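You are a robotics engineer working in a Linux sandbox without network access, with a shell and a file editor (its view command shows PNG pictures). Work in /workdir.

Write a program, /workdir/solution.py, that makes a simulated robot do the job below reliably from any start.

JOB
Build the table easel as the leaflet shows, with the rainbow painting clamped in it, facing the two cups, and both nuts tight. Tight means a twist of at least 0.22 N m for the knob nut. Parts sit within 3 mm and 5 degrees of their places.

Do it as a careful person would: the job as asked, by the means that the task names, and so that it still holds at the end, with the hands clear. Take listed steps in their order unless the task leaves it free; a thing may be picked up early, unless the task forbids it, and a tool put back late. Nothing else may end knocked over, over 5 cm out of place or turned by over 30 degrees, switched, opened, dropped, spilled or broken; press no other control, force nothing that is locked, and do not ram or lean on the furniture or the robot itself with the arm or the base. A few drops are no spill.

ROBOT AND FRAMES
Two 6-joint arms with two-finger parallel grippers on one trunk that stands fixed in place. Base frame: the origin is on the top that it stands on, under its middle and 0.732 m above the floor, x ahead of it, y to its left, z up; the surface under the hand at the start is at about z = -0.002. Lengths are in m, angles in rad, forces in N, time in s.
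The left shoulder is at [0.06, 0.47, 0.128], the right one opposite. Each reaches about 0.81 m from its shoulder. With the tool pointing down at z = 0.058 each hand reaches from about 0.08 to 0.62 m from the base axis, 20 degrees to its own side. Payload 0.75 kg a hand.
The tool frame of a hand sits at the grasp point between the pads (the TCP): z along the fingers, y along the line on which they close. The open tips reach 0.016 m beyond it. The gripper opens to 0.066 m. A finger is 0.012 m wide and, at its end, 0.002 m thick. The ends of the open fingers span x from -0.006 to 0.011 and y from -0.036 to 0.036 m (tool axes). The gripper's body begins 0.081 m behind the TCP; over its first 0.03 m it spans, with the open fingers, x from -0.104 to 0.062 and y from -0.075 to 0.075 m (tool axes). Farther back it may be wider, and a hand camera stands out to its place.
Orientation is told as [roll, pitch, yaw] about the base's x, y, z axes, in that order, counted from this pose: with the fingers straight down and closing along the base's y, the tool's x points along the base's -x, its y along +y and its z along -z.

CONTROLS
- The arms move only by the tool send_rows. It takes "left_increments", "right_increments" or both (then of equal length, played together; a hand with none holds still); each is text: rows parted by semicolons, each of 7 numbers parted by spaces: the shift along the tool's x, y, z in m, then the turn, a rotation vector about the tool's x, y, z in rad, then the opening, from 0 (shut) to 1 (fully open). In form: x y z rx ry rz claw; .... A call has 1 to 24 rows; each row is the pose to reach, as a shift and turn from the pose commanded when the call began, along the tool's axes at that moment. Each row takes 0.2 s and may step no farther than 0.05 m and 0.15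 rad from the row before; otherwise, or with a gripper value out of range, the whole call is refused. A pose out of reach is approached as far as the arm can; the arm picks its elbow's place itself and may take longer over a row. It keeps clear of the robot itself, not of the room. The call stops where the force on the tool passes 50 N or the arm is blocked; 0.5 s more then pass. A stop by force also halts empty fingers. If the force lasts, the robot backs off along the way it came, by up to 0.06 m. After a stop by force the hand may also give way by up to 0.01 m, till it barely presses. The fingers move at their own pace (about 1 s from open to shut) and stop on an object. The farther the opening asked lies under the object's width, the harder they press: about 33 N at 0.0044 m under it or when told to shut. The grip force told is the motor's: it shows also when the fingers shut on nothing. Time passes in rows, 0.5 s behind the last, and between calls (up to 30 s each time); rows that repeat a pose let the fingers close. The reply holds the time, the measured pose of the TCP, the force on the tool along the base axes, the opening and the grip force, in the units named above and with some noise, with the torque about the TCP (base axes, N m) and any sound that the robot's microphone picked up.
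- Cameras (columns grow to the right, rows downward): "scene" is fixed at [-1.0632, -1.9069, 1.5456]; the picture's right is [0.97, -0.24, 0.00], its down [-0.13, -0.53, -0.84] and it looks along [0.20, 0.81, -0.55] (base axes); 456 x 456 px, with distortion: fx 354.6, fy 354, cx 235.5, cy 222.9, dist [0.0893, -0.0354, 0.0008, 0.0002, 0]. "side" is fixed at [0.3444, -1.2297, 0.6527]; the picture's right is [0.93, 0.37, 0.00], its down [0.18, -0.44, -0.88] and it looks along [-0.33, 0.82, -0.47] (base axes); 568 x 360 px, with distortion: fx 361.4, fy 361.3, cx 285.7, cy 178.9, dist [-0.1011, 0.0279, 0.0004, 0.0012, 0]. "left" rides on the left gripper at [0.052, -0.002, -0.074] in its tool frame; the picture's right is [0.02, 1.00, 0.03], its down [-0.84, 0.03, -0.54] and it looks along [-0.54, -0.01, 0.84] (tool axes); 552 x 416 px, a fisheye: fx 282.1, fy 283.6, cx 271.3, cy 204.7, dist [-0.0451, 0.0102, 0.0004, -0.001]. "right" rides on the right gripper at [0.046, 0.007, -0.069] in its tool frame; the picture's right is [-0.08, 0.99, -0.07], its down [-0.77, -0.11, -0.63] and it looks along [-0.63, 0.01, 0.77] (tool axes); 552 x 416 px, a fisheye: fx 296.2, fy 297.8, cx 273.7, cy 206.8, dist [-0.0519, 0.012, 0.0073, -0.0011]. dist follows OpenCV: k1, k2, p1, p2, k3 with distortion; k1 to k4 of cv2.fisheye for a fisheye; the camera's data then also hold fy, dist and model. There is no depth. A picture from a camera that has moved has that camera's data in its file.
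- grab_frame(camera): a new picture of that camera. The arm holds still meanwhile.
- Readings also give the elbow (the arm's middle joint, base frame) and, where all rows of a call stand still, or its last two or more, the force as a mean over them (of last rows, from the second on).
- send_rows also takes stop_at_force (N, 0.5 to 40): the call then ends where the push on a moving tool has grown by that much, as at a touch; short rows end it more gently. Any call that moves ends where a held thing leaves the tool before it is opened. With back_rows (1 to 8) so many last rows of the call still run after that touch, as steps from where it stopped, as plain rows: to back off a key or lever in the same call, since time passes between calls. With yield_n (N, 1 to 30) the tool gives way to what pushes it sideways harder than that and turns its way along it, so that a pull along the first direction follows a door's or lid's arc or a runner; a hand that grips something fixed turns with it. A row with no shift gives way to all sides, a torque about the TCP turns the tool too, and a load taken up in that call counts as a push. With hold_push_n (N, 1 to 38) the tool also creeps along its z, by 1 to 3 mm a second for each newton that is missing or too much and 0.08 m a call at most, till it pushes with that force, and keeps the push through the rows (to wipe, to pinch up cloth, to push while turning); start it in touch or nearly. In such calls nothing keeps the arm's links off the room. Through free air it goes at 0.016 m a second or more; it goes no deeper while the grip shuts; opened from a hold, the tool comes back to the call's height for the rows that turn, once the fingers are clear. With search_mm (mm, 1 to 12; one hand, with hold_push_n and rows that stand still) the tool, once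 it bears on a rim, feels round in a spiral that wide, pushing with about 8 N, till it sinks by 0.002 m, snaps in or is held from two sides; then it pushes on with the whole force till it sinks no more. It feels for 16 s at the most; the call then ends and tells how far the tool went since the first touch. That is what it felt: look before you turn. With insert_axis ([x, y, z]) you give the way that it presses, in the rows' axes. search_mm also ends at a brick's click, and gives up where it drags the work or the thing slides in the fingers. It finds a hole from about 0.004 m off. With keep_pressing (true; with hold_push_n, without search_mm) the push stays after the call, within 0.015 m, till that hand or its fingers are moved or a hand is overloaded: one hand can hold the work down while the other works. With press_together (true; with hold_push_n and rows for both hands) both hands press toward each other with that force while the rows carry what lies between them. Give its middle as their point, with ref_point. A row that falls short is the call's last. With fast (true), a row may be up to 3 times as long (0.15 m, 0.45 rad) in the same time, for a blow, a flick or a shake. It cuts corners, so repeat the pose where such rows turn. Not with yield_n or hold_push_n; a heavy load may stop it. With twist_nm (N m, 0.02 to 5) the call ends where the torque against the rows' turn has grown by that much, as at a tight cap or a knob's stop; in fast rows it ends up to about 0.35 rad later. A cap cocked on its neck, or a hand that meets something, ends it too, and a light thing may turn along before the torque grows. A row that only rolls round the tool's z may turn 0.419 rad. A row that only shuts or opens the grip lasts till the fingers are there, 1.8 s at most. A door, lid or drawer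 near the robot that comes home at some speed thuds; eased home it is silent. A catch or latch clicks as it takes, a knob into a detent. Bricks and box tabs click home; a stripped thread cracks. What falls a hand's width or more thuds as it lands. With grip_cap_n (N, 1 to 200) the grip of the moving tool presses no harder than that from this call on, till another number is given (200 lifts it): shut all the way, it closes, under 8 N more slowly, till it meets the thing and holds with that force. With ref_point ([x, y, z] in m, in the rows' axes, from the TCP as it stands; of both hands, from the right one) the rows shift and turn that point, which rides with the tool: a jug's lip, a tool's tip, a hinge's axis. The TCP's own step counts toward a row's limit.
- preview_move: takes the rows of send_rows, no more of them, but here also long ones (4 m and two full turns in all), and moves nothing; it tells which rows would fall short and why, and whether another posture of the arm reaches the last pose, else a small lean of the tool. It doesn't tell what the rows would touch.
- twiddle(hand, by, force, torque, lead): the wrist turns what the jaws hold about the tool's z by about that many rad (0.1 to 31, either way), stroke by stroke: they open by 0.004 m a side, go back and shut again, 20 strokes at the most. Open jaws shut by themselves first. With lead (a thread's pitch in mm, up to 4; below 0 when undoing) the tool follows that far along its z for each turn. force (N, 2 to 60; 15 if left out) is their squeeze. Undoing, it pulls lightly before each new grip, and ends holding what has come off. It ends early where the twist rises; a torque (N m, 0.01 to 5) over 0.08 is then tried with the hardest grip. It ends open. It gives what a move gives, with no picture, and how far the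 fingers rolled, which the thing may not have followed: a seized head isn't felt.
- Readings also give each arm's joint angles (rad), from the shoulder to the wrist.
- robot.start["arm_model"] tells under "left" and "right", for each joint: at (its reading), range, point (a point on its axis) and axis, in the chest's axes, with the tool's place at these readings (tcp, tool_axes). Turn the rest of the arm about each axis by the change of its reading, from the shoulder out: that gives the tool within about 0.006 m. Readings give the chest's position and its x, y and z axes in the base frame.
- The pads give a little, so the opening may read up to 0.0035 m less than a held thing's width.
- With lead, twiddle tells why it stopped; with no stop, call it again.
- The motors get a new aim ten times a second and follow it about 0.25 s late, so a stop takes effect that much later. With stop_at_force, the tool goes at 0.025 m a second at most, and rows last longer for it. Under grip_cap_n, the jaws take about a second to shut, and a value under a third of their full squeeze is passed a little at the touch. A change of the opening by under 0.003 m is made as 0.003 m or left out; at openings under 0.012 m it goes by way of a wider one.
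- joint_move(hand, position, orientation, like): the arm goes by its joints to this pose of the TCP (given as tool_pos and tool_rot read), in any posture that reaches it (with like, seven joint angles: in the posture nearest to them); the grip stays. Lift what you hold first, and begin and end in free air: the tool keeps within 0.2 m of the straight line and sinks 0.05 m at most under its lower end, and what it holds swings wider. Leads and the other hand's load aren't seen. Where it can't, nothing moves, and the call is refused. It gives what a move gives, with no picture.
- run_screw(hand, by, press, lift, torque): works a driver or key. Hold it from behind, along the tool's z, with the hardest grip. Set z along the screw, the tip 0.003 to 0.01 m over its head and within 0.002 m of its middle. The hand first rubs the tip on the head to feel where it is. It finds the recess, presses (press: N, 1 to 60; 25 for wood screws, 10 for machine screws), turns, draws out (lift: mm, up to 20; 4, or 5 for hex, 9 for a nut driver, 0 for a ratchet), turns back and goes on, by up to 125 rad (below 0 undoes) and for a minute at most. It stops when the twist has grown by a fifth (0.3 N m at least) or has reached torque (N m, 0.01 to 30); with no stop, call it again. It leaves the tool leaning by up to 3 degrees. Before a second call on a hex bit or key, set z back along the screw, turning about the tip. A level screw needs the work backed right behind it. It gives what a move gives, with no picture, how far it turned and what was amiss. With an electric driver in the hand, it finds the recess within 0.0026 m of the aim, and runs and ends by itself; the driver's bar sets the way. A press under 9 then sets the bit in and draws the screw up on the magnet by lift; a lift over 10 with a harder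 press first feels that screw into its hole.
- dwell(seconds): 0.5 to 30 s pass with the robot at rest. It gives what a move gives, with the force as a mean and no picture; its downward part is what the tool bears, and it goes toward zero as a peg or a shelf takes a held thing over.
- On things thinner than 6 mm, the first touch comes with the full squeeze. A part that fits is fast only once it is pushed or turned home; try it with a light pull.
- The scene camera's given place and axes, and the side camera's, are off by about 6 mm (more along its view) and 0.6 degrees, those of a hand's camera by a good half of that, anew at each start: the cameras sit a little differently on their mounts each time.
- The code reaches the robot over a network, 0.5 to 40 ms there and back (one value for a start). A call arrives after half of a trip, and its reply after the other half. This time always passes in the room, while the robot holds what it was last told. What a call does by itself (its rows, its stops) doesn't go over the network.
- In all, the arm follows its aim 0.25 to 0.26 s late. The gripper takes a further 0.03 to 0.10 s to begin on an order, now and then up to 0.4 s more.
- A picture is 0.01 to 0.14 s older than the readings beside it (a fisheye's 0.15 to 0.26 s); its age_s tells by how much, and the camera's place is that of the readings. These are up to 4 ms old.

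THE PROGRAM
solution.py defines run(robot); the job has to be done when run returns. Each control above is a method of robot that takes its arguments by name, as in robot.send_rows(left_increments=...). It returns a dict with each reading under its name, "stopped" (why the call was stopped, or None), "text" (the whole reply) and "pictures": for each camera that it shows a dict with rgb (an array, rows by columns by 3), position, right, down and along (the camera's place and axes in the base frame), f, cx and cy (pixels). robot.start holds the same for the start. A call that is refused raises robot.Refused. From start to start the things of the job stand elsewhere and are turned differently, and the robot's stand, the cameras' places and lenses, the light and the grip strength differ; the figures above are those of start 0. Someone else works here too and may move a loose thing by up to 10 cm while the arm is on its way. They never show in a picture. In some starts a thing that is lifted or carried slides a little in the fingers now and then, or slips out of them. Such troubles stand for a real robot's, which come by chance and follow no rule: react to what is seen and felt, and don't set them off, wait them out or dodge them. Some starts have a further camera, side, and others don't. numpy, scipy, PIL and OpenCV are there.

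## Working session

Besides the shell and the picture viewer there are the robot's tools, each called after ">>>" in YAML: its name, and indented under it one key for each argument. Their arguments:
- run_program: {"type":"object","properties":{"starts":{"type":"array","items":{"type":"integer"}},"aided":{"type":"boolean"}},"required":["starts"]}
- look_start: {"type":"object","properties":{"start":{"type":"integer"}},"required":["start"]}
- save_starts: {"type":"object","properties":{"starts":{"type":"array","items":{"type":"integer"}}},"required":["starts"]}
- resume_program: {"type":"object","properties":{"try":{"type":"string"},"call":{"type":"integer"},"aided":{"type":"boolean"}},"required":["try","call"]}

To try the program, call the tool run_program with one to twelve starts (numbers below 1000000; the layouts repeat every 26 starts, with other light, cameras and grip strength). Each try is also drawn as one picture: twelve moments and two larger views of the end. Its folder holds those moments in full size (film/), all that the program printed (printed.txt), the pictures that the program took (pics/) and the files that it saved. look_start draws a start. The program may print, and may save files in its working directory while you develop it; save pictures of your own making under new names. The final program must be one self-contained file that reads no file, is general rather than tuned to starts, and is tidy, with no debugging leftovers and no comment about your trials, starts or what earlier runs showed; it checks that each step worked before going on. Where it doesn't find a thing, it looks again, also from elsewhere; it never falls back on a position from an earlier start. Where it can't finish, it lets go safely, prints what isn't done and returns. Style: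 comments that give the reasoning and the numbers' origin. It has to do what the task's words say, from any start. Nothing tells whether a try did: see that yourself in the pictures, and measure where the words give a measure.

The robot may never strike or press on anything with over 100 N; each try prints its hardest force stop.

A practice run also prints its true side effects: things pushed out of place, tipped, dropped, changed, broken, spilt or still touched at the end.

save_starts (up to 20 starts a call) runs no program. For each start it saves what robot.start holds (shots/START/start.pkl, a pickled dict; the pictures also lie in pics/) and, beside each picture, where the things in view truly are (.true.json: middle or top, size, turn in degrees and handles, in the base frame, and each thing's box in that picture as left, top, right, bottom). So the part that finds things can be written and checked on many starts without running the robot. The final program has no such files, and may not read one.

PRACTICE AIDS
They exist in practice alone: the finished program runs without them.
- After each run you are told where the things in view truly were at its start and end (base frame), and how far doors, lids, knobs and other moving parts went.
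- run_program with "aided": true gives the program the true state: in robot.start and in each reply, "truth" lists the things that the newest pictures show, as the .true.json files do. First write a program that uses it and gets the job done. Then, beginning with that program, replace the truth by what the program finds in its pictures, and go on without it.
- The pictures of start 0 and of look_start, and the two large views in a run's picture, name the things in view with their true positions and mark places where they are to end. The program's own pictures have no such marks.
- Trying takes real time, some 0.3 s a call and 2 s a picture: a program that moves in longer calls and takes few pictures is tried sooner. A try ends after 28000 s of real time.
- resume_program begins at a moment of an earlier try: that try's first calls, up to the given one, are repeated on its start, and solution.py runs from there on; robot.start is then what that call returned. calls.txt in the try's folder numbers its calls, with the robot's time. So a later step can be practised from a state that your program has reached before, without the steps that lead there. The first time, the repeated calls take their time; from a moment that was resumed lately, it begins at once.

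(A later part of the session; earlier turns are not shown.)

```bash
cd /workdir && cat src/m_job*
```

```text
# ----------------------------------------------------------------------------
# The job
# ----------------------------------------------------------------------------

FOOTPRINT = Shape([box(100, (-112, 70), (0, BEAM_TOP))], step=12 * MM)
# Where the beam should stand for both hands to reach every seat (m ahead of the robot), going by the
# grasp planner: with the cups toward the robot, and with the cups away from it.
STANDS = ((-90 * DEG, 0.22, 0.29), (90 * DEG, 0.19, 0.26))
STROKE = 5.4       # rad: the range of the hand's roll, less a margin


def place_of(T):
    return np.r_[T[:2, 3], heading(T[:3, 0])]


class Job(Fitter):

    def __init__(self, robot):
        super().__init__(robot)
        self.steps = leaflet_steps(self.base)
        self.seats = [seat for seats in self.steps.values() for seat in seats]
        self.plan = [("find the parts", self.survey), ("bring the base within reach", self.place_base),
                     ("stand the painting up", self.raise_painting)]
        for name in self.steps:
            self.plan.append((f"fit the {name}" + "s" * (name in PAIRS), partial(self.complete, name)))
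        self.plan += [("check the finished easel", self.last_check), ("clear the hands", self.stand_clear)]

    def misplacement(self, places):
        """0 for the best place (x, y, yaw) of the base, 1 at the edge of those that will do."""
        x, y, yaw = np.moveaxis(places, -1, 0)
        off = np.linalg.norm([[(2 * x - near - far) / (far - near), y / 0.05, wrap(yaw - facing) / (20 * DEG)]
                              for facing, near, far in STANDS], axis=1).min(0)
        # A hand has to point straight down from 35 mm over its nut, which with a large kit takes all its reach.
        kin, post = self.arms[0].kin, POSTS[1] * MM * self.belief.size
        rise = self.steps["nut"][0].ideal[2, 3] + 35 * MM + kin.hand - apply(self.belief.stand.T, kin.shoulder)[2]
        out = np.hypot(x + post * abs(np.cos(yaw)) - kin.shoulder[0],
                       abs(y) - post * abs(np.sin(yaw)) + kin.shoulder[1])
        return np.maximum(off, 1.4 + (np.hypot(out, rise) - kin.upper - kin.fore) / (20 * MM))

    def base_route(self):
        """Poses through which to slide the base to a good place, past the boards and as few parts as can be."""
        chart, size = self.ground.chart, self.belief.size
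        points = np.dstack([chart.grid, np.zeros(chart.grid.shape[:2])])
        loose = [part for part in self.parts[1:] if part.known and not part.seat]
        layers = [self.ground.gaps(self.ground.clutter, self.belief.fixed)]
        layers += [part.body.distance(points + part.body.middle * Z) for part in loose]
        rim = FOOTPRINT.points[FOOTPRINT.points[:, 2] == 0] @ [size, size * 1j, 0]
        now = place_of(self.base.T)

        def along(routes):
            corners = np.concatenate([np.tile(now, (len(routes), 1, 1)), routes.reshape(-1, 3, 3)], 1)
            return np.concatenate([np.linspace(corners[:, i], corners[:, i + 1], 7, axis=1) for i in range(3)], 1)

        def cost(routes):
            places = along(routes)
            swept = (places[..., :2] @ [1, 1j])[..., None] + rim * np.exp(1j * places[..., 2:])
            cells = np.stack([swept.real, swept.imag], -1)
            gaps = np.array([chart.read(layer, cells).min(2) for layer in layers])
            lack = np.maximum(np.minimum(gaps[:, :, :1] - 2 * MM, 12 * MM) - gaps, 0).max(2)
            length = abs(np.diff(swept, axis=1)).max(2).sum(1)
            off = self.misplacement(places[:, -1])
            return lack[0] / MM + (lack[1:] > 0).sum(0) + 2 * off ** 2 + off ** 6 + 3 * length, lack

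        facing, near, far = self.random.choice(STANDS, 3000).T
        ends = np.c_[self.random.uniform(near, far), 0 * near, now[2] + wrap(facing - now[2])]
        ends += self.random.normal(0, [0.005, 0.03, 0.2], ends.shape)
        shares = np.sort(np.c_[self.random.uniform(size=(len(ends), 3, 2)), np.ones((len(ends), 3, 1))])
        routes = (now + shares.transpose(0, 2, 1) * (ends - now)[:, None]).reshape(-1, 9)
        route = seek(lambda routes: cost(routes)[0], routes, [0.04, 0.04, 0.2] * 2 + [0.015, 0.015, 0.1], self.random)
        LOG("route", now, route, cost(route[None])[0], cost(route[None])[1].ravel() * 1e3)
        return ([shift(x, y) @ turn(yaw * Z) for x, y, yaw in along(route[None])[0]],
                [part for part, lack in zip(loose, cost(route[None])[1][1:, 0]) if lack > 0])

    def place_base(self):
        """The tops of the uprights are within both hands' reach only with the base near the robot and square to it."""
        for _ in range(12):
            if self.base.missed:
                self.inspect(self.base)
            off = self.misplacement(place_of(self.base.T))
            if off < 1.1:
                return
            route, in_the_way = self.base_route()
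            if off < min(self.misplacement(place_of(route[-1])) + 0.25, 1.6):
                return      # the boards leave no better place
            if in_the_way and self.setbacks < 3:
                self.inspect(in_the_way[0])
                handling = self.handling(in_the_way[0])
                spot, costs = handling.stopover(self.random, handling.on_table(handling.part.T) + handling.holding,
                                                keep_out=[Body(FOOTPRINT, T, 1.3 * self.belief.size)
                                                          for T in route[::2]])
                self.set_down(self.pick_up(handling, costs), spot)
            else:
                self.slide_base(route)
                for part in in_the_way:      # what couldn't be cleared away has been pushed along
                    self.inspect(part)
        raise Trouble("the base can't be brought within reach")

    def slide_base(self, route):
        """Slide the base by a side rail, as far along the route as one grasp allows."""
        handling = self.handling(self.base)
        costs = np.maximum.accumulate(handling.at(route, [0 * Z]) + handling.slant(route) + handling.holding)
        last = max(np.isfinite(costs.min((1, 2))).sum() - 1, 1)
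        arm, grasp = handling.best(costs[last])
        self.take(self.base, arm, grasp)
        hold = inv(route[0]) @ arm.T
        arm.follow(arm.postures(np.array(route[:last + 1]) @ hold)[0], 0.25)
        self.base.kind.rests[0].put(self.base, route[last], 6, 4)
        self.let_go(arm)
        self.inspect(self.base)

    def raise_painting(self):
        """If the painting has toppled, both hands have to get at it, and later the uprights would be in their way."""
        painting = next(part for part in self.parts if part.name == "painting")
        for attempt in range(1, 7):
            if painting.needs_both_hands or painting.tumbled or not painting.known:
                self.search(painting)
            if not painting.needs_both_hands:
                return
            handling = self.handling(painting)
            spot, costs = handling.stopover(self.random, handling.on_table(painting.T) + handling.holding)
            if np.isfinite(costs.min()):
                self.set_down(self.pick_up(handling, costs), spot)
            else:
                (self.rearrange if attempt % 6 else self.drag)(painting)
        raise Trouble("the painting doesn't stand up")

    def look_at(self, seat, eyes):
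        """Measure a fitted part: at home, or else along the way in. Tells whether it was seen."""
        part, last = seat.part, max(seat.offset()[0], 0)
        points = Body(part.shape, seat.before(last / 2), self.belief.size).world(part.shape.sparse)
        end_on = [points.mean(0) - seat.way] * 3      # from there it wouldn't show how far in the part is
        front = -self.base.T[:3, 1] * (part.name == "painting")      # only from there both its sides show
        picture = self.view(points, 0.09 + part.shape.radius + last / 2,
                            elevation=(3, 65), unlike=eyes[-2:] + end_on, side=front)
        if not picture:
            raise Trouble(f"no hand finds a place to look at the {part.name} from")
        eyes.append(picture.eye)
        self.review(picture, but=[part])
        before, best = self.belief.save(), (0.5, None)
        for back in [seat.thread, last, *np.linspace(0, seat.depth, 3 + int(seat.depth / (12 * MM)))]:
            seat.expect(back)
            quality = self.track(picture, part) or 0
            if quality > best[0]:
                best = quality + 0.08, self.belief.save()
            self.belief.restore(before)
            if quality > 0.65:
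                break
        self.belief.restore(best[1] or before)
        LOG("look_at", part.name, round(best[0] - 0.08, 2), np.array(seat.offset()) * [1e3, 1e3, 1 / DEG], TRUE(seat))
        return best[1] is not None

    def check(self, seat):
        """Make sure that a part sits within the 3 mm and 5 degrees allowed, less what the measurement may err."""
        part, eyes, sightings = seat.part, [], 0
        for look in range(5 if part.name == "painting" else 4):
            if self.look_at(seat, eyes):
                sightings += 1
                short, across, turned = seat.offset()
                # A push puts these two right. It is asked for less readily each time, since little is left to gain.
                aside = abs((inv(seat.T) @ part.T)[0, 3]) * (short < 3 * MM) / (1.25 + 0.2 * self.setbacks)
                if {"peg": short, "painting": aside}.get(part.name, 0) > (1 + 0.4 * look) * MM:
                    self.press(seat)
                elif short < seat.thread + 2.4 * MM and across < 2.6 * MM and turned < 4.5 * DEG or part.name == "peg":
                    seat.checked = True
                    return
            if look == 1:
                self.inspect(self.base)
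                self.unsettle()
        later = [other for other in self.seats[self.seats.index(seat):] if other.part and other.kind is not seat.kind]
        if later or seat.strokes:
            raise Trouble(f"the {part.name} is built in, but isn't in its place")
        if sightings > 1:
            return self.refit(seat)
        part.fall()
        part.seat = seat.part = None
        raise Trouble(f"the {part.name} isn't in its place")

    def refit(self, seat):
        """Take a part that sits askew or short of home, draw it out and put it in again."""
        part, handling = seat.part, self.handling(seat.part)
        arm, grasp = handling.best(handling.at([part.T], [0 * Z])[0] + handling.in_seat(seat)[0] + handling.holding)
        self.take(part, arm, grasp)
        arm.glide(seat.before(0) @ inv(part.value), -seat.way, seat.depth + 10 * MM, 8 * MM, push=8 * MM)
        if seat.offset()[0] < seat.depth:
            raise Trouble(f"the {part.name} doesn't come out")
        part.seat = seat.part = None
        self.unsettle()
        self.fit(arm, seat)

    def hold_base(self, arm):
        handling = self.handling(self.base)
        handling.holding[self.arms.index(arm.other)] = np.inf
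        self.pinch(self.base, *handling.best(handling.at([self.base.T], [0 * Z])[0] + handling.holding))
        self.unsettle()

    def tighten(self, seat):
        """Turn a nut by some strokes. The first six run it down, in a grip too light to harm the thread.

        Then the other hand holds the base, or the easel would turn along, and they go on in twos, firmly.
        """
        def tool(up):
            # At this height the tips hold the nut all the way down and still clear the head rail by 5 mm.
            T = pose(TOOL_DOWN, seat.before(14 * MM + up)[:3, 3])
            return T @ turn((-STROKE / 2 - arm.postures(T)[0][5]) * Z)

        arm, firmly = min(self.arms, key=lambda arm: norm(seat.T[:3, 3] - arm.kin.shoulder)), seat.strokes >= 6
        if seat.strokes > 24:
            raise Trouble("the nut doesn't get tight")
        (self.hold_base if firmly else self.park)(arm.other)
        arm.grip(56 * MM)
        self.go(arm, arm.postures(tool(STANDOFF))[0])
        for _ in range(2 if firmly else 6 - seat.strokes):
            self.review(arm.picture())
            arm.release = arm.opening
            arm.settle(tool(0), -Z, [PAD], 1 * MM)
            seat.strokes += 1
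            if firmly:
                over = self.pull_tight(arm)
                seat.thread, seat.checked = seat.thread * (not over), not over
            else:
                arm.shut(6)
                over = arm.roll(STROKE, twist_nm=0.15)["stopped"]
                seat.strokes = 6 if over else seat.strokes
            LOG("stroke", seat.strokes, round(arm.q[5], 2), round(arm.width * 1e3, 1), gap(seat.T, arm.T)[:3] * 1e3, TRUE(seat))
            arm.wish = arm.posture
            arm.grip(arm.release)
            arm.straight(moved(arm.T, 15 * MM * Z))
            arm.release = None
            seat.expect(max(seat.thread - seat.strokes * STROKE / (2 * math.pi) * PITCH * MM, 0))
            self.unsettle()
            arm.regain_aim()
            if not seat.thread:
                break
            arm.follow([arm.postures(tool(STANDOFF))[0]], 1.1)
            if over:
                break
        if firmly:
            self.let_go(arm.other)

    def pull_tight(self, arm):
        """One firm stroke, step by step. Tells whether the nut got tight in it.

        The hand's roll tells the twist, less what the joint's own friction shows when it turns empty.
        """
        def twist(angle):
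            return arm.roll(angle)[arm.side + "_torque"][2]

        friction, twists = np.mean([twist(0.05) for _ in range(4)]), np.zeros(1)
        arm.shut()
        # Once the nut is down the twist grows by 0.6 N m a rad. It is read to 0.025: three times over 0.3 is no chance.
        while arm.wish[5] < STROKE / 2 - 0.1 and arm.width > 22 * MM:
            twists = np.append(twists, twist(0.3 if twists[-1] < 0.1 else 0.07) - friction)
            LOG("  pull", round(friction, 2), twists[-1:], round(arm.width * 1e3, 1), level=2)
            if sum(twists[-5:] > 0.3) > 2 or twists[-1] > 0.45:
                return True
        return False

    def complete(self, name):
        """Do one step of the leaflet, or what is left of it."""
        seats = self.steps[name]
        for _ in range(40):
            unchecked = [seat for seat in self.seats if seat.part and not seat.checked]
            empty = [seat for seat in self.seats[:self.seats.index(seats[-1]) + 1] if not seat.part]
            slack = [seat for seat in seats if seat.thread]
            if self.base.missed:
                self.inspect(self.base)
            elif unchecked:
                self.check(unchecked[-1])
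            elif empty or slack:
                MARK(name)
                if empty:
                    self.fit(*self.fetch([seat for seat in empty if seat.kind is empty[0].kind]))
                else:
                    self.tighten(slack[-1])      # the other nut would swing the head rail forward
                # The pegs sit loosely, and walk outward whenever the frame is handled.
                for seat in self.steps["peg"]:
                    seat.checked &= name in ("peg", "cup")
            else:
                return
        raise Trouble(f"the {name} doesn't stay in its place")

    def last_check(self):
        for seat in self.steps["peg"]:
            self.press(seat)
        for seat in self.seats:
            seat.checked = False
        self.complete("cup")

    def stand_clear(self):
        for arm in self.arms:
            self.park(arm)

    def free_hands(self):
        """After a setback: leave a part that has gone in where it is, and set any other one down."""
        for arm in self.arms:
            part = arm.load
            if part is self.base:
                part.kind.rests[0].put(part, shift(*part.T[:2, 3]) @ turn(heading(part.T[:3, 0]) * Z), 6, 4)
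            elif part and part.seat:
                self.leave(arm)
            elif part:
                part.tries += 1
                (self.put_aside if part.tries < 6 else self.lower)(arm)
            if arm.release is not None:
                self.let_go(arm)

    def work(self):
        """Go through the plan. A step that fails is taken up again where it stands, eight times at the most."""
        while self.plan and self.setbacks < 8:
            name, step = self.plan[0]
            try:
                self.free_hands()
                MARK(name)
                step()
                self.plan, self.setbacks = self.plan[1:], 0
            except Trouble as trouble:
                print(f"Setback ({name}): {trouble}.")
                LOG("TROUBLE", trouble)
                self.setbacks += 1
                self.base.missed = True      # it may have been moved, and everything else goes by it


def run(robot):
    job = Job(robot)
    job.work()
    undone = [name for name, _ in job.plan[:-1]]
    if job.plan:
        job.plan, job.setbacks = job.plan[-1:], 0
        job.work()
    print("Not done: " + ", ".join(undone) + "." if undone else "The easel is built and both nuts are tight.")
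```

```bash
cd /workdir && cat src/h_arm.py src/i_space.py
```

```text
# ----------------------------------------------------------------------------
# Driving an arm
# ----------------------------------------------------------------------------

class Trouble(Exception):
    """A step didn't go as meant."""


OPEN = 66 * MM
# How far each joint comes to rest short of its command, in rad: by friction, and by weight
# (a steady part, and a part per m of lever). Fitted to readings against commands.
FRICTION = np.array([5.5, 9, 8.3, 3, 2.5, 7]) / 1000
DROOP = np.array([[0, -10.5, 16, 0, -2, 0], [0, 63, -13, 117, 102, 0]]) / 1000
STIFFNESS = np.array([55, 260, 230, 80, 40, 10])      # N m a rad, by the same fit


class Arm(ArmModel):
    """All poses and postures given to an Arm are true ones; it works out what to tell the motors."""

    def __init__(self, robot, belief, side):
        super().__init__(belief, robot.start, side)
        self.robot, self.other, self.load, self.opening = robot, None, None, OPEN
        self.lead = np.zeros(6)      # how far each joint's command is ahead of it, to overcome its friction
        self.release = None       # while the fingers are at a part: the opening that frees them
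        self.lose_aim()

    def order(self, q):
        return q - self.error(q) - DROOP[0] - DROOP[1] * self.levers(q) + self.lead + self.trim

    @property
    def sent(self):
        """Where the tool would be if nothing held it back."""
        return self.root @ self.kin.forward(self.wish)

    def lose_aim(self):
        """Rows count from the last commanded pose, which isn't told: after a stop it is about the measured one."""
        self.wish, self.trim = self.posture, np.zeros(6)
        self.aim, self.aim_known = self.kin.forward(self.q), False

    def regain_aim(self):
        if not self.aim_known:
            self.lose_aim()
            self.aim = self.kin.forward(self.order(self.wish))
            self.call("joint_move", hand=self.side, position=self.aim[:3, 3].tolist(), orientation=to_rpy(self.aim),
                      like=self.kin.to_reading(self.order(self.wish)))
            self.aim_known = True

    def call(self, control, **arguments):
        try:
            reply = getattr(self.robot, control)(**arguments)
        except self.robot.Refused as refusal:
            raise Trouble(f"{control} was refused: {refusal}") from None
        stopped = reply["stopped"] or "out of reach" * ("out of reach" in reply["text"])
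        for arm in (self, self.other):
            arm.q = arm.kin.from_reading(reply[arm.side + "_joint angles"])
            arm.width = reply[arm.side + "_width"]
            if stopped and (arm is self or arm.side + "_increments" in arguments):
                arm.lose_aim()
        if self.load and self.width < 2 * MM:
            part, self.load = self.load, None
            part.fall()
            raise Trouble(f"the {part.name} slipped out of the {self.side} hand")
        if stopped and not ("twist_nm" in arguments and ("torque grew" in stopped or "left the tool" in stopped)):
            raise Trouble(f"the {self.side} arm was stopped: {stopped}")
        return reply

    def head_for(self, q, force=0 * Z):
        """The pose to command next, for the arm to get to q and for its tips to press with that force."""
        self.lead, self.wish = np.clip(self.lead + 3 * (q - self.wish), -FRICTION, FRICTION), q
        torques = np.r_[force, np.cross(apply(self.kin.forward(q), TIP), force)] @ self.kin.joint_twists(q)
        return self.kin.forward(self.order(q) + torques / STIFFNESS)

    def pressing(self, path, forces):
        """Rows along a path of tool poses, with a force for each. They have to be sent next."""
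        aims = [self.head_for(q, force) for q, force in zip(self.postures(np.array(path))[0], forces)]
        rows, self.aim = self.rows(aims, self.opening), aims[-1]
        return rows

    def play(self, postures, **options):
        """One row for each posture, or more where a step would be too long for a row."""
        aims = [self.aim]
        for q in postures:
            last, aim = aims[-1], self.head_for(q)
            n = 1 + int(max(norm(gap(last, aim)[:3]) / 0.049, norm(gap(last, aim)[3:]) / 0.148))
            aims += [between(last, aim, (i + 1) / n) for i in range(n)]
        for some in np.array_split(aims[1:], math.ceil(len(aims[1:]) / 21)):
            rows, self.aim = self.rows(some, self.opening), some[-1]
            self.call("send_rows", **rows, **options)

    def rows(self, aims, opening):
        rows, turned = [], np.zeros(3)
        for T in inv(self.aim) @ aims:
            # Past a half turn, the rotation vector has to go on growing instead of flipping.
            turned = min(rotvec(T), rotvec(T) - 2 * math.pi * unit(rotvec(T)), key=lambda vector: norm(vector - turned))
            rows.append(" ".join(f"{value:.6f}" for value in (*T[:3, 3], *turned, opening / OPEN)))
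        return {self.side + "_increments": "; ".join(rows)}

    def allowed(self, q, opening):
        """Will the robot let the hand come here, with 4 mm to spare toward its own foot?"""
        T = self.kin.forward(q - self.error(q))
        if not -0.085 < self.kin.elbow_room(T) < 0:
            return self.kin.elbow_room(T) >= 0
        way = list(self.kin.forward(np.linspace(self.q, q, 9)[1:-1]))
        way += [T, moved(T, 4 * MM * unit(self.kin.shoulder * [1, 1, 0] - T[:3, 3]))]
        short_rows = self.robot.preview_move(**self.rows(way, opening))["text"]
        return f" {len(way)} (row" not in short_rows

    def follow(self, postures, pace=1.0):
        """Through these postures, easing in and out; a pace of 1 is 0.2 m or 0.65 rad a second."""
        ends = [self.wish, *postures]
        path = np.vstack([np.linspace(a, b, 2 + int(norm(b - a) / 0.01)) for a, b in zip(ends, ends[1:])])
        T = self.kin.forward(path)
        turns = Rotation.from_matrix(T[1:, :3, :3] @ T[:-1, :3, :3].transpose(0, 2, 1)).magnitude()
        shifts = np.linalg.norm(np.diff(T[:, :3, 3], axis=0), axis=1)
        rows = np.r_[0, np.cumsum(np.maximum(shifts / 0.04, turns / 0.13))]
        count = np.arange(int(rows[-1] / pace) + 3)
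        share = np.cumsum(np.minimum(np.minimum(count, count[::-1]) + 1, 3))
        picked = np.array([np.interp(share / share[-1] * rows[-1], rows, joint) for joint in path.T]).T
        # The last row is repeated so that the arm is at rest for a picture, which is 0.26 s old.
        self.play([*picked, picked[-1]])

    def line(self, start, end):
        steps = np.linspace(0, 1, 2 + int(norm(gap(start, end)[:3]) / 0.01 + norm(gap(start, end)[3:]) / 0.1))
        return self.postures(np.array([between(start, end, t) for t in steps]))

    def straight(self, T, pace=0.3):
        postures, margin = self.line(self.sent, T)
        if margin.min() < -0.03 or abs(np.diff(postures, axis=0)).max() > 1:
            raise Trouble(f"the {self.side} arm can't reach that far")
        self.follow(postures, pace)

    def grip(self, opening, **options):
        self.opening = min(opening, OPEN)
        self.play([self.wish] * 2, **options)

    def shut(self, force=200):
        self.grip(0, grip_cap_n=force)

    def roll(self, angle, **options):
        """Turn the last joint alone; such rows may be 0.419 rad long."""
        aims = [self.aim @ turn(a * Z) for a in np.linspace(0, angle, 2 + int(abs(angle) / 0.4))[1:]]
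        rows, self.aim, self.wish = self.rows(aims, self.opening), aims[-1], self.wish + angle * np.eye(6)[5]
        return self.call("send_rows", **rows, **options)

    def touches_load(self):
        pads = [[point + side * self.width / 2 * Y for point in (PAD, TIP)] for side in (-1, 1)]
        return self.load.body.distance(apply(self.T, np.array(pads))).min(1).max() < 6 * MM

    def miss(self, T, points, way):
        """How far points of the tool are from where T would put them: across a direction, and along it."""
        off = apply(T, points) - apply(self.T, points)
        return np.linalg.norm(off - np.outer(off @ way, way), axis=1).max(), abs(off @ way).max()

    def settle(self, T, way, points, within):
        """Come to rest at T, arriving along a direction, with these points of the tool that near their line.

        Small corrections vanish in the joints' friction. So the same short approach is repeated, in which
        every joint moves, and its end is corrected by what the last one missed.
        """
        for attempt in range(10):
            q, margin = self.postures(T)
            if margin < -0.03 or norm(gap(self.T, T)[:3]) > 70 * MM or norm(gap(self.T, T)[3:]) > 25 * DEG:
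                raise Trouble(f"the {self.side} hand's goal has moved too far")
            for distance in np.array([15, 20, 26, 34]) * MM:
                back = self.postures(moved(T, -distance * way))[0] - q
                back = np.copysign(np.maximum(abs(back), 0.012 + 2 * FRICTION), back)
                back = np.clip(back, self.kin.low + 0.02 - self.order(q), self.kin.high - 0.02 - self.order(q))
                if min((apply(T, points) - apply(self.root @ self.kin.forward(q + back), points)) @ way) > 10 * MM:
                    break
            self.play([(self.wish + q + back) / 2] + [q + back * share for share in (1, 1, 0.55, 0.25, 0.08, 0, 0)])
            across, along = self.miss(T, points, way)
            if across < within * (1 + 0.1 * attempt) and along < 2 * MM:
                break
            self.trim = self.trim + (q - self.posture) * max(0.5, 0.9 ** (1 + 2 * attempt))
            if gap(T, self.root @ self.kin.forward(q + self.trim))[:3] @ way > 10 * MM:
                self.trim = np.zeros(6)
                self.play([q + back] * 2)
                raise Trouble(f"something is in the {self.side} hand's way")
        LOG("settle", attempt + 1, round(across * 1e3, 1), round(along * 1e3, 1))

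    def glide(self, start, way, distance, step, push=5 * MM):
        """Go on along the line from start, correcting sideways after each step. Tells how far along it got.

        The arm is a spring of about 1.5 N a mm. It is blocked where its command leads by push and the last
        5 mm of that have hardly moved it: friction alone makes it trail, but not stand.
        """
        sent, trace = gap(start, self.sent)[:3] @ way, []
        while True:
            gone = gap(start, self.T)[:3] @ way
            trace.append((sent, gone))
            stands = sent - trace[0][0] > 3.5 * MM and gone - np.interp(sent - 5 * MM, *zip(*trace)) < 1.5 * MM
            if gone > distance - 0.6 * MM or sent - gone > (push if stands else push + 5 * MM):
                return gone
            self.trim = self.trim + 0.5 * (self.postures(moved(start, way * gone))[0] - self.posture)
            more = np.clip(distance - gone, 1.5 * MM, step if sent - gone < 3 * MM else 2 * MM)
            rows = sent + more * np.linspace(0, 1, 2 + int(more / (3 * MM)))[1:]
            self.play(self.postures(np.array([moved(start, way * row) for row in rows]))[0])
            sent += more
            LOG("  glide", round(sent * 1e3, 1), (gap(start, self.T) * 1e3).round(1), DEV['reply'][self.side + '_contact_force'], level=2)

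    def picture(self):
        data = self.robot.grab_frame(camera=self.side)["pictures"][self.side]
        centres, radii = self.other.balls(self.other.posture, self.other.width)
        return Picture(data, self, (centres[0], radii)).locate()

    def above(self, inward, reach=0.25, height=0.29, tilt=0, roll=0):
        """A posture with the hand high and pointing down, turned so many degrees toward the other arm."""
        R = rot(-np.sign(self.kin.shoulder[1]) * inward * DEG * Z)
        place = self.kin.shoulder * [1, 1, 0] + R @ [reach, 0, height]
        return self.kin.solve(pose(R @ rot(-tilt * DEG * Y) @ TOOL_DOWN @ rot(roll * DEG * Z), place))[0]


# ----------------------------------------------------------------------------
# Keeping clear of things
# ----------------------------------------------------------------------------

# The robot's own fixed parts, measured in the pictures (mm).
ARM_PLATE = Shape([box((-115, 105), 105, (0, 3)), rod(0, [(0, 103), (9, 103)], sides=12)], step=1)
ARM_COLUMN = Shape([rod(0, [(0, 80), (165, 70)], sides=12)], step=1)
MAST = Shape([rod(0, [(0, 58), (135, 45)], sides=12), rod((-10, 0, 0), [(135, 35), (900, 35)], sides=12),
              box((-600, -20), 60, (0, 900))], step=1)      # the robot lets no hand pass behind it
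BOARD_TOP = 20 * MM       # the boards and stands that the parts come on are no higher


class Space:
    """What one arm has to keep clear of, as things stand now."""

    FAR = 0.04       # greater distances aren't worked out

    def __init__(self, arm, ground, but=(), other_arm=True):
        self.arm, self.ground = arm, ground
        self.bodies = arm.belief.bodies(but=[arm.load, *but])
        self.other = arm.other.balls(arm.other.posture, arm.other.width) if other_arm else None
        self.load = np.zeros((0, 3))
        if arm.load and arm.load not in but:
            self.load = apply(arm.load.value, arm.load.shape.sparse * arm.belief.size)

    def clearance(self, postures, width=None, reaching_in=False):
        """The least gap for each posture. Fingers that reach in for a part may come down beside or over its board."""
        centres, radii = self.arm.balls(postures, self.arm.width if width is None else width)
        T = self.arm.root @ self.arm.kin.forward(np.atleast_2d(postures))
        centres = np.concatenate([self.load @ T[:, :3, :3].transpose(0, 2, 1) + T[:, None, :3, 3], centres], 1)
        radii = np.r_[np.zeros(len(self.load)), radii]
        small = len(self.load) + 2 * len(FINGER_BALLS)
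        radii[small:] += 3 * MM       # the hand's body and the links are known less well than the fingers
        gaps = np.hypot(np.maximum(centres[..., 2] - BOARD_TOP, 0),
                        self.ground.chart.read(self.ground.clutter, centres))
        if reaching_in:
            gaps[:, :small] = 1
        gaps = np.minimum(gaps, centres[..., 2])
        for body in self.bodies:
            local = body.local(centres)
            near = np.maximum(body.shape.low - local, local - body.shape.high).max(2) < radii + self.FAR
            if body.shape is ARM_COLUMN:
                near[:, -8:] = False       # the upper arm is joined to it
            if near.any():
                gaps[near] = np.minimum(gaps[near], body.shape.distance(local[near]) * body.size)
        if self.other:
            apart = cdist(centres.reshape(-1, 3), self.other[0][0]) - self.other[1] - 10 * MM
            gaps = np.minimum(gaps, apart.min(1).reshape(gaps.shape))
        gaps = np.minimum((gaps - radii).min(1), self.FAR)
        return gaps if reaching_in else np.minimum(gaps, 20 * MM + self.arm.kin.elbow_room(T) / 6)

    def path(self, start, end, margin, random):
        """Postures that lead from start to end, or None: two trees of clear moves are grown till they meet."""
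        at_ends = self.clearance([start, end]) - 1 * MM

        def toward(a, b):
            """The farthest posture to which the straight way from a to b is clear."""
            postures = np.linspace(a, b, 2 + int(travel(a, b) / 0.008))
            # Near ends that are tight, the margin may build up gradually.
            need = np.minimum(at_ends[0] + 0.1 * travel(start, postures), at_ends[1] + 0.1 * travel(end, postures))
            for k in range(0, len(postures), 30):
                blocked = self.clearance(postures[k:k + 30]) < np.minimum(need[k:k + 30], margin)
                if blocked.any():
                    return postures[int(0.8 * (k + blocked.argmax()))]
            return b

        if toward(start, end) is end:
            return [end]
        # The trees grow toward postures above the straight way, and toward any near its ends.
        n, kin = 400, self.arm.kin
        raised = kin.forward(start + np.clip(random.uniform(-0.5, 1.5, (n, 1)), 0, 1) * (end - start))
        inward = unit((kin.shoulder - raised[:, :3, 3]) * [1, 1, 0])
        raised[:, :3, 3] += random.uniform(0, 0.3, (n, 1)) * Z + random.uniform(0, 0.2, (n, 1)) * inward
        near = kin.forward(random.choice([start, end], n)
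                           + random.normal(size=(n, 6)) * random.uniform(0.03, 0.5, (n, 1)))
        goals, reach = kin.solve(np.stack([raised, near], 1).reshape(-1, 4, 4), self.arm.offset.value)
        trees = [[[start]], [[end]]]      # each branch is the whole way from its root
        for i, goal in enumerate(goals[reach > 0.05]):
            ways = [None, None]
            for side in (i % 2, 1 - i % 2):
                branch = trees[side][travel(np.array([way[-1] for way in trees[side]]), goal).argmin()]
                goal = toward(branch[-1], goal)
                ways[side] = branch + [goal]
                if travel(branch[-1], goal) < 0.015:
                    break
                trees[side].append(ways[side])
            if all(ways) and ways[0][-1] is ways[1][-1]:
                corners, direct = ways[0] + ways[1][-2::-1], [0]
                while direct[-1] < len(corners) - 1:
                    ahead = range(len(corners) - 1, direct[-1] + 1, -1)
                    shortcuts = (k for k in ahead if toward(corners[direct[-1]], corners[k]) is corners[k])
                    direct.append(next(shortcuts, direct[-1] + 1))
                return [corners[k] for k in direct[1:]]
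        return None

    def viewpoints(self, points, distance, random, elevation=(25, 85), unlike=(), side=np.zeros(3)):
        """Postures from which the hand's camera sees these points, best first.

        unlike lists eyes to differ from, and side is a direction to look from.
        """
        arm, target, n = self.arm, points.mean(0), 4000
        up, round_ = random.uniform(*elevation, n) * DEG, random.uniform(-math.pi, math.pi, n)
        back = np.c_[np.cos(up) * np.cos(round_), np.cos(up) * np.sin(round_), np.sin(up)]
        far = distance * random.uniform(1, 1.6, n)
        right = unit(np.cross(back, random.normal(size=(n, 3))))
        camera = np.tile(np.eye(4), (n, 1, 1))
        camera[:, :3] = np.stack([right, np.cross(right, back), -back, target + far[:, None] * back], 2)
        # The fingers fill the picture's middle; the open view lies 17 degrees off it.
        postures, margin = arm.postures(camera @ turn(-17 * DEG * X) @ inv(arm.mount))
        cost = far / distance + 0.5 * travel(arm.posture, postures) - 3 * back @ side
        for eye in unlike:
            cost += (back @ unit(eye - target)) ** 4
        k = np.flatnonzero(margin > 0.08)
        k = k[np.argsort(cost[k])[:500]]
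        k = k[self.clearance(postures[k], OPEN) > 20 * MM][:40] if len(k) else k
        for i in k:
            eye = camera[i, :3, 3]
            rays, depth = unit(points - eye), np.linalg.norm(points - eye, axis=1)
            seen = cast(self.bodies, eye, rays)[0] > depth - 4 * MM
            if self.other:
                to = self.other[0][0] - eye
                along = np.clip(rays @ to.T, 0, depth[:, None])
                seen &= (np.linalg.norm(to - along[..., None] * rays[:, None], axis=2) > self.other[1] + 2 * MM).all(1)
            cost[i] -= 4 * seen.mean()
        return postures[k[np.argsort(cost[k])]]


def travel(a, b):
    """Roughly how far the hand's parts go between two postures: each joint's turn times its lever in m."""
    return np.linalg.norm((b - a) * [0.5, 0.5, 0.4, 0.2, 0.25, 0.13], axis=-1)
```

```bash
cd /workdir && cat src/l_hand.py
```

```text
# ----------------------------------------------------------------------------
# Taking, setting down and fitting parts
# ----------------------------------------------------------------------------

IN_HAND = ((0.7, 0.7), (5, 8), (8, 30))      # mm and degrees by which a held part may have slid
SWING = 7 * DEG      # near things, the hand turns no farther than this without a new plan
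HANG = 7 * MM      # how far over the table the painting hangs when it is stood up
Push = namedtuple("Push", "cost arm hold point face balls radii")


def touches(point, headings, leans, rolls):
    """Poses of the tool with the shut tips at a point, and the hand leaning by so many degrees toward each heading."""
    return np.array([pose(rot((a + math.pi / 2) * Z) @ rot(lean * DEG * X) @ TOOL_DOWN, point) @ roll @ shift(*-TIP)
                     for a in headings for lean in leans for roll in ring(rolls)])


def ends_mixed_up(picture, upright):
    """An upright's outline hardly tells its ends apart. Does its peg hole show where the other end would have it?"""
    face = np.sign(upright.local(picture.locate().eye)) * UPRIGHT.high * X
    line = upright.world(face + np.outer(SHOULDER - PEG_HOLE + np.arange(-24, 25), MM * Z))
    light = picture.tones[0][picture.cell(picture.project(line[picture.shows(line)]))]
    # The hole is darker than the wood beside it by 0.6 and more, the grain by 0.2 at the most.
    return len(light) > 0 and (ndimage.grey_closing(light, 13) - light).max() > 0.45


class Fitter(Bench):

    def handling(self, part, *custom):
        """After a setback the costs are shaken up, so that the same thing isn't tried again and again."""
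        handling = Handling(part, self.arms, self.ground, *custom)
        handling.holding += self.random.uniform(0, 0.5 * min(self.setbacks, 4), handling.holding.shape)
        return handling

    def reach(self, arm, part, hold, opening, out, beyond=0.0, push=4 * MM):
        """Bring the tool to a pose on a part, looking twice more on the way in. Tells how far short it stopped."""
        if arm.other.release is None:
            self.park(arm.other)
        arm.grip(opening)
        self.go(arm, arm.postures(moved(part.T @ hold, STANDOFF * out))[0])
        for _ in range(2):
            picture = arm.picture()
            self.review(picture, but=[part])
            quality = self.track(picture, part, AT_REST[:1 if part.seat else 2])
            if quality is not None and quality < 0.4 and not part.seat:
                raise Trouble(f"the {part.name} is no longer where it was")
            start = moved(part.T @ hold, STANDOFF * out)
            if max(arm.miss(start, [PAD], out)) > 2 * MM:
                arm.settle(start, -out, [PAD], 1 * MM)
        arm.release = opening
        return STANDOFF - arm.glide(start, -out, STANDOFF + beyond, 8 * MM, push)

    def pinch(self, part, arm, grasp):
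        size = self.belief.size
        hold = part.kind.grasps(size)[grasp]
        LOG("take", arm.side, part.name, part.kind.pads[grasp][:3, 3] * 1e3, hold[:3, 2], hold[:3, 0])
        short = self.reach(arm, part, hold, part.kind.openings(size)[grasp], withdrawal(part.T @ hold),
                           push=(8 if part is self.base else 4) * MM)
        if short > 2 * MM:
            arm.wish = arm.posture      # a finger has come down on a board
        if short < 7 * MM:      # the tips still reach the point to be held
            arm.shut()
        LOG("gone", gap(part.T @ hold, arm.T) * 1e3, "width", round(arm.width * 1e3, 1))
        # The pads give by up to 3.5 mm.
        if not -4.5 * MM < arm.width - part.kind.widths[grasp] * size < 1 * MM:
            raise Trouble(f"the fingers didn't close on the {part.name}")

    def take(self, part, arm, grasp):
        """Pinch a part and count it as the hand's load. Closing centres it between the pads and squares it to them."""
        self.pinch(part, arm, grasp)
        pad = scaled(part.kind.pads[grasp], self.belief.size)
        actual = pad @ small(gap(np.eye(4), inv(part.T @ pad) @ arm.T @ shift(*PAD)) * [1, 0, 1, 0, 1, 0])
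        part.put(arm.T @ shift(*PAD) @ inv(actual), spread((1.5, 0.3, 1.5), (1.5, 2, 1), actual), arm)
        arm.load = part

    def pick_up(self, handling, costs):
        """Lift a part off the table by the cheapest grasp. Tells the arm."""
        arm, grasp = handling.best(costs)
        try:
            self.take(handling.part, arm, grasp)
        except Trouble:
            handling.part.tumbled = True      # it may lie otherwise than it seemed
            raise
        arm.straight(moved(arm.T, 1.5 * STANDOFF * Z))
        self.check_hold(arm)
        arm.load.tries = 0
        return arm

    def check_hold(self, arm, picture=None):
        """See how the load sits in the fingers. Only the hand's own camera can follow a long slide."""
        picture = picture or arm.picture()
        self.review(picture, but=[arm.load])
        if picture.arm is arm:
            if arm.load.name == "upright" and ends_mixed_up(picture, arm.load.body):
                LOG("ENDS mixed up")
                arm.load.turn_over()
                arm.load.may_have_moved(8, 1)
            self.track(picture, arm.load, IN_HAND)
        elif (self.track(picture, arm.load, IN_HAND[:2]) or 0) < 0.5:
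            self.check_hold(arm)

    def let_go(self, arm):
        """Open the hand and draw it back."""
        opening, arm.load, arm.release = arm.release, None, None
        arm.wish = arm.posture      # take the push off first, or the hand would spring forward
        arm.grip(opening)
        arm.straight(moved(arm.T, STANDOFF * withdrawal(arm.T)), 0.2)

    def set_down(self, arm, T):
        part = arm.load
        self.go(arm, arm.postures(moved(T, 1.5 * STANDOFF * Z) @ inv(part.value))[0])
        self.check_hold(arm)
        start = moved(T, 10 * MM * Z) @ inv(part.value)
        if norm(gap(arm.T, start)[3:]) > SWING:
            raise Trouble(f"the {part.name} has turned in the fingers")
        arm.settle(start, -Z, [PAD], 2 * MM)
        arm.glide(start, -Z, 11 * MM, 4 * MM, push=3 * MM)
        Rest(part.shape, T[2, :3]).put(part, T, 3, 3)
        self.let_go(arm)

    def put_aside(self, arm):
        """Set down what the hand holds, however it holds it."""
        arm.shut()
        self.check_hold(arm)
        self.park(arm.other)
        # The fingertips may stand out beyond it by now. Then they touch the table first, and it drops that little.
        holds = arm.load.kind.alike @ inv(arm.load.value) @ shift(z=-3 * MM * self.setbacks)
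        handling = self.handling(arm.load, holds, arm.release)
        handling.holding[:] = [[0 if hand is arm else np.inf] for hand in self.arms]
        spot, costs = handling.stopover(self.random)
        k = handling.best(costs)[1]
        self.set_down(arm, spot @ arm.load.kind.alike[k])

    def lower(self, arm):
        """The last resort for a load that can't be brought to a free spot: straight down, as far as it will go."""
        arm.load.fall()
        arm.load = None
        arm.regain_aim()
        arm.glide(arm.T, -Z, arm.T[2, 3], 8 * MM)

    def ways_out(self, part):
        """Slides toward more room and easier reach (0.35 m from a shoulder), best first: the ends of two legs."""
        def outside(cells):
            return (sides[:, :2] @ cells.T + sides[:, 2:]).max(0)

        body, ground, slides = part.body, self.ground, Chart([], (-0.25,) * 2, (0.25,) * 2, 5 * MM)
        sides = ConvexHull(body.world(part.shape.corners)[:, :2]).equations
        # Rather nudge the kit than the leaflet.
        spared = ground.gaps(ground.clutter + 15 * MM, self.belief.fixed) - 15 * MM
        away = outside(ground.chart.grid.reshape(-1, 2)).reshape(spared.shape)
        spared[away < 10 * MM] = 1      # its own shadow shows as clutter
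        taken = ground.chart.grid[(ground.gaps(spared, self.belief.bodies(but=[part])) <= 0) & (away < 0.3)]
        gaps = np.array([[outside(taken - by).min(initial=0.03) for by in row] for row in slides.grid])
        bend, end = self.random.normal(0, 0.05, (50000, 2)), self.random.uniform(-0.22, 0.22, (50000, 2))
        gaps = slides.read(gaps, np.r_[np.linspace(0, bend, 15), np.linspace(bend, end, 25)])
        # How far something reaches into the part's track, 1 being its middle. Up to 0.6, it is only nudged aside.
        into = gaps / outside(body.middle[None, :2])
        nudge, shove = [np.maximum(into.max(0) - np.maximum(into[0], least), 0) for least in (-0.1, 0.6)]
        out = cdist(body.middle[:2] + end, [arm.kin.shoulder[:2] for arm in self.arms])
        out = out.max(1) if part.needs_both_hands else out.min(1)
        length = np.hypot(*bend.T) + np.hypot(*(end - bend).T)
        order = np.argsort(0.15 * nudge + shove - 2 * gaps[-1] + abs(out - 0.35) + 0.3 * length
                           + (np.hypot(*end.T) < 40 * MM))
        while len(order):
            yield np.c_[[bend[order[0]], end[order[0]]], [0, 0]]
            order = order[np.hypot(*(end[order] - end[order[0]]).T) > 25 * MM]

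    def drag(self, part):
        """Slide a part that no hand can take where it lies, under the shut fingertips."""
        body, ways = part.body, list(self.ways_out(part))[:40]
        level = Rest(part.shape, np.sign(part.T[2, 1]) * Y)
        yaw = heading(part.T[:3, :3] @ level.R[0])
        ends = [level.at(body.middle[:2] + legs[1, :2], yaw, self.belief.size) for legs in ways]
        useful = (legs for legs, T in zip(ways, ends)
                  if not part.needs_both_hands or len(self.ways_to_raise(part, T)) > 20)
        legs = next(useful, ways[0])
        plumb = body.middle * [1, 1, 0] + np.outer(np.arange(0, 0.2, 0.5 * MM), Z)
        top = plumb[body.distance(plumb) < 0][-1]
        tools = inv(part.T) @ touches(top + 8 * MM * Z, np.arange(12) * math.pi / 6, (10, 28, 42, 52), 4)
        handling = self.handling(part, tools)
        costs = handling.at([moved(part.T, by) for by in (0 * Z, *legs)], [0 * Z]).max(0) + handling.slant([part.T])[0]
        arm, k = handling.best(costs + handling.holding)
        LOG("drag", arm.side, part.name, legs.ravel() * 1e3, (part.T @ tools[k])[:3, 2])
        self.reach(arm, part, tools[k], 0.0, Z, 14 * MM)
        part.put(moved(part.T, legs[-1]), spread(6, 10))
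        part.tumbled = True
        for T in [moved(arm.sent, by) for by in legs]:
            arm.straight(T, 0.2)
        self.let_go(arm)

    def ways_to_push(self, part, poses, face, point):
        """The cheapest ways to keep the shut tips on a point of a part's face while it goes through these poses."""
        T, askew = poses[0], np.array([-42, -28, -12, 12, 28, 42]) * DEG      # askew, only a corner of the tips touches
        before = point + 7 * MM * face
        path = np.array([apply(T, before + STANDOFF * face)] + [apply(stage, before) for stage in poses[::2]])
        tools = touches(path[1], heading(T[:3, :3] @ face) + askew, (37, 41, 45, 49), 4)
        tools = np.array([shift(*by) @ tools for by in path - path[1]])
        first, last = self.handling(part, inv(T) @ tools[1]), self.handling(part, inv(poses[-1]) @ tools[-1])
        costs = first.at([moved(T, by) for by in path - path[1]], [0 * Z]).max(0) + first.holding + last.holding
        # With their edge level, the tips touch where they are aimed.
        costs += np.repeat(askew ** 2, 16) + abs(tools[1, :, 2, 0])
        costs += 2 * (self.ground.chart.read(self.ground.clutter, path[:2]) < 5 * MM).mean()
        costs[np.array([arm.kin.elbow_room(tools[0]) < 0 for arm in self.arms])] = np.inf
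        return [Push(costs[a, k], arm, first.grasps[k], point, face, *arm.balls(arm.postures(tools[:, k])[0], 0))
                for a, arm in enumerate(self.arms) for k in np.argsort(costs[a])[:12] if np.isfinite(costs[a, k])]

    def ways_to_raise(self, part, T):
        """The ways to tip a painting that lies at T onto an edge, best first: its poses, and the two hands' pushes."""
        half, up = PAINTING.high * self.belief.size, np.sign(T[2, 1]) * Y
        ways = []
        for end in (X, -X, Z, -Z) if T[2, :3] @ up > math.cos(8 * DEG) else ():
            pivot, side = shift(*-half * (end + up)), np.cross(end, up)
            poses = np.array([moved(T @ pivot @ turn(t * math.pi / 2 * side) @ inv(pivot), t * HANG * Z)
                              for t in np.linspace(0, 1, 13)])
            swept = np.array([Body(PAINTING, stage, self.belief.size).world(PAINTING.sparse) for stage in poses[4:]])
            if min(body.distance(swept).min() for body in self.belief.bodies(but=[part])) < 4 * MM:
                continue
            sides = [self.ways_to_push(part, poses, face, half * (face + end) - 14 * MM * end)
                     for face in (side, -side)]
            for one, two in itertools.product(*sides):
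                apart = ((cdist(a, b) - one.radii[:, None] - two.radii).min() for a, b in zip(one.balls, two.balls))
                if one.arm is not two.arm and min(apart) > 8 * MM:
                    ways.append((poses, one, two))
        return sorted(ways, key=lambda way: way[1].cost + way[2].cost)

    def stand_up(self, part, poses, *pushes):
        """Stand a lying painting on an edge. It is wider than a hand opens, so both lift it between their shut tips.

        Held near one end, it swings down. As the squeeze fades it comes to hang plumb, and then slides to the table.
        """
        def squeeze(stages, forces):
            rows = {}
            for _, arm, _, point, face, *_ in pushes:
                path = [moved(arm.sent, apply(T, point + 2.5 * MM * face) - apply(arm.sent, TIP)) for T in stages]
                rows.update(arm.pressing(path, -np.outer(forces, part.T[:3, :3] @ face)))
            arm.call("send_rows", **rows)
            LOG("  tip", *[(gap(push.arm.sent, push.arm.T)[:3] * 1e3).round() for push in pushes], TR('paint'))

        poses = inv(part.T) @ poses
        for push in pushes:
            LOG("stand up", push.arm.side, push.face, (part.T @ push.hold)[:3, 2:].T.ravel())
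            self.reach(push.arm, part, push.hold, 0.0, part.T[:3, :3] @ push.face, 4.5 * MM)
        lying, *rising, hanging = part.T @ poses
        part.put(moved(hanging, -HANG * Z), spread(6, 6))
        part.tumbled = True
        squeeze([lying] * 4 + rising + [hanging], [1.5, 3] + [4] * (len(rising) + 3))      # N: some times its weight
        for _ in range(2):
            for arm in self.arms:      # make up for the arms' sag
                arm.trim = arm.trim + arm.postures(moved(arm.T, 0.8 * gap(arm.T, arm.sent)[2] * Z))[0] - arm.posture
            squeeze([hanging] * 2, [4] * 2)
        squeeze([hanging] * 24, np.linspace(4, -4, 24))
        for arm in self.arms:
            self.let_go(arm)

    def rearrange(self, part):
        """Do something about a part that no hand can take as it lies."""
        ways = self.ways_to_raise(part, part.T) if part.needs_both_hands else []
        if ways:
            self.stand_up(part, *ways[0])
        else:
            self.drag(part)

    def fetch(self, seats):
        """Take up the part, with the grasp, that suits one of these seats best. Tells the arm and the seat."""
        kind = seats[0].kind
        loose = [part for part in self.parts if part.kind is kind and not part.seat]
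        if not any(part.known for part in loose):
            self.search(loose[0])
        # Of two alike parts, the one farther in goes first, and to the seat that is farther from the other one.
        known = sorted((part for part in loose if part.known), key=lambda part: abs(part.T[1, 3]))
        part = known[self.setbacks // 2 % len(known)]
        seat = max(seats, key=lambda seat: sum(norm(gap(seat.T, other.T)[:3]) for other in known if other is not part))
        for _ in range(6):
            self.inspect(part)
            handling = self.handling(part)
            here = handling.on_table(part.T) + handling.holding
            finish = handling.in_seat(seat).min(0)
            spot, by_table = handling.stopover(self.random, here, finish)
            LOG("fetch", part.name, "direct", (here + finish).min(), "by table", by_table.min(), "here", here.min(), "finish", finish.min())
            part.tries += 1
            if part.tries % 5 == 0 and part.body.world(part.shape.corners)[:, 2].min() < 3 * MM:
                self.drag(part)      # something unseen is in the way there
            elif (here + finish).min() < by_table.min():
                return self.pick_up(handling, here + finish), seat
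            elif np.isfinite(by_table.min()) or not np.isfinite(finish.min()):
                self.set_down(self.pick_up(handling, by_table), spot)
            else:
                self.rearrange(part)
        raise Trouble(f"no grasp of the {part.name} suits its place")

    def doubt(self, part, seat):
        """How unsure it is, across the way in, where a held part's guides are against what they are to meet."""
        across, doubts = np.eye(3) - np.outer(seat.way, seat.way), []
        for point, host in zip(seat.guides(seat.before(seat.depth)), [host.part for host in seat.hosts] or [self.base]):
            A = across @ twists(shift(*-point))[:3] @ (part.jacobian() - host.jacobian())
            doubts.append(math.sqrt(np.trace(A @ self.belief.cov @ A.T)))
        return max(doubts)

    def watch(self, arm, seat, eyes):
        """Have the other hand look at the held part and its seat together: then the arms' errors drop out."""
        mouth = seat.guides(seat.before(seat.depth))
        points = (mouth[:, None] + 14 * MM * np.vstack([np.eye(3), -np.eye(3)])).reshape(-1, 3)
        distance = 0.11 + norm(mouth[-1] - mouth[0]) / 3
        picture = self.view(points, distance, elevation=(5, 70), unlike=eyes[-2:]) or arm.picture()
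        eyes.append(picture.eye)
        self.check_hold(arm, picture)

    def carry(self, arm, seat):
        """Bring the held part before its seat, in that one of its alike poses which suits the arm best."""
        part, space = arm.load, Space(arm, self.ground, but=[arm.load], other_arm=False)
        stages = np.array([seat.before(back) for back in np.linspace(0, seat.depth + STANDOFF, 6)])
        postures, margin = arm.postures(stages[:, None] @ part.kind.alike @ inv(part.value))
        # The balls that stand for the hand are up to 2 mm stouter than it is.
        gaps = np.min([space.clearance(stage, arm.release, reaching_in=True) for stage in postures], 0) + 2 * MM
        costs = strain(margin.min(0) + 0.03) + np.where(gaps > 0, 2 * MM / (abs(gaps) + 0.2 * MM), np.inf)
        if not np.isfinite(costs.min()):
            raise Trouble(f"as it is held now, the {part.name} can't be put in")
        part.relabel(inv(part.kind.alike[costs.argmin()]))
        self.go(arm, postures[-1, costs.argmin()])

    def check_face(self, arm):
        """Some parts show only from the front which way up they are. So the other hand has a look from there."""
        part, front = arm.load, -arm.load.T[:3, 1]
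        picture = self.close_up(part, (-5, 20), side=front) or self.close_up(part, (20, 50), side=front)
        if not picture:
            raise Trouble(f"no hand finds a place to look at the {part.name}'s front from")
        quality, fitted = self.track(picture, part, IN_HAND) or 0, self.belief.save()
        part.turn_over()
        if (self.track(picture, part, IN_HAND) or 0) > quality + 0.05:
            raise Trouble(f"the {part.name} is upside down")
        self.belief.restore(fitted)

    def fit(self, arm, seat):
        """Carry the held part to its seat and put it in."""
        self.carry(arm, seat)
        part = arm.load
        try:
            self.insert(arm, seat)
        except Trouble:
            if part.tumbled:      # it has slipped out right there, so it may have fallen in
                seat.receive(part)
                seat.expect(0)
            raise

    def insert(self, arm, seat):
        """Put the held part into its seat. Where it meets an edge on the way, back off and look again."""
        def tool(back, aside=0.0):
            return moved(seat.before(back), aside * self.base.T[:3, 1]) @ inv(part.value)

        part, eyes, run_up = arm.load, [], 5 * MM
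        if part.name in ("painting", "clamp bar"):
            self.check_face(arm)
        for _ in range(6):
            self.check_hold(arm)
            for look in range(5):
                guides = seat.guides(part.value)
                across, along = arm.miss(tool(seat.depth + run_up), guides, seat.way)
                LOG("insert miss", round(across * 1e3, 1), round(along * 1e3, 1), "doubt", round(self.doubt(part, seat) * 1e3, 2))
                if self.base.missed:
                    self.inspect(self.base)
                    across = np.inf
                if across > 15 * MM or norm(gap(arm.T, tool(seat.depth))[3:]) > SWING:
                    self.park(arm.other)
                    self.carry(arm, seat)
                    guides = seat.guides(part.value)
                if across > 0.7 * MM or along > 3 * MM:
                    arm.settle(tool(seat.depth + run_up), seat.way, guides, (0.5 if look else 1.5) * MM)
                if look and across < 3 * MM and self.doubt(part, seat) < (0.4 + 0.15 * look) * MM:
                    break
                self.watch(arm, seat, eyes)
            for end, aside in seat.narrows * self.belief.size:
                gone = arm.glide(tool(seat.depth, aside), seat.way, end, 3 * MM, push=6 * MM)
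                LOG("entered", round(gone * 1e3, 1), "of", round(end * 1e3, 1))
                if gone < end - 1 * MM:
                    break
            else:
                seat.receive(part)
                arm.glide(tool(0, seat.aft), seat.way, 1 * MM, 8 * MM)
                LOG("short", np.array(seat.offset()) * 1e3)
                return self.leave(arm)
            LOG("blocked at", gap(seat.before(seat.depth), part.T) * 1e3, DEV['reply'][arm.side + '_contact_force'], arm.other.picture() and '')
            arm.straight(tool(seat.depth + run_up), 0.1)
            self.unsettle()
        raise Trouble(f"the {part.name} doesn't go in")

    def leave(self, arm):
        """Let go of a part that has gone in."""
        arm.load.seat.expect(max(arm.load.seat.offset()[0], 0))
        self.unsettle()
        self.let_go(arm)

    def press(self, seat):
        """With the shut fingertips, push a peg home, or the painting along its groove to the middle."""
        part, off = seat.part, (inv(seat.part.T) @ seat.T)[:3, 3]
        if part.name == "peg":
            way, point, far = Z, PEG.low * Z, off[2] + 2.5 * MM      # that much more as the upright yields
        else:
            way = np.sign(off[0]) * X
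            point, far = PAINTING.low * way, abs(off[0]) - 1.7 * MM      # leaning, the tips touch that much early
        face = pose(frame(way, Y), point * self.belief.size - 3 * MM * way)
        tools = np.array([face @ turn(a * Z) @ turn(lean * DEG * X) @ roll @ shift(*-TIP)
                          for a in np.arange(16) * math.pi / 8 for lean in (20, 35, 50) for roll in ring(2)])
        handling, way = self.handling(part, tools), part.T[:3, :3] @ way
        arm, k = handling.best(handling.at([part.T], [-STANDOFF * way])[0] + handling.holding)
        LOG("press", part.name, arm.side, tools[k][:3, 2], round(far * 1e3, 1))
        self.reach(arm, part, tools[k], 0.0, -way, 3 * MM + far, push=7 * MM)
        arm.straight(moved(arm.T, -6 * MM * way), 0.1)
        self.let_go(arm)
        seat.expect(0)
        self.unsettle()
```

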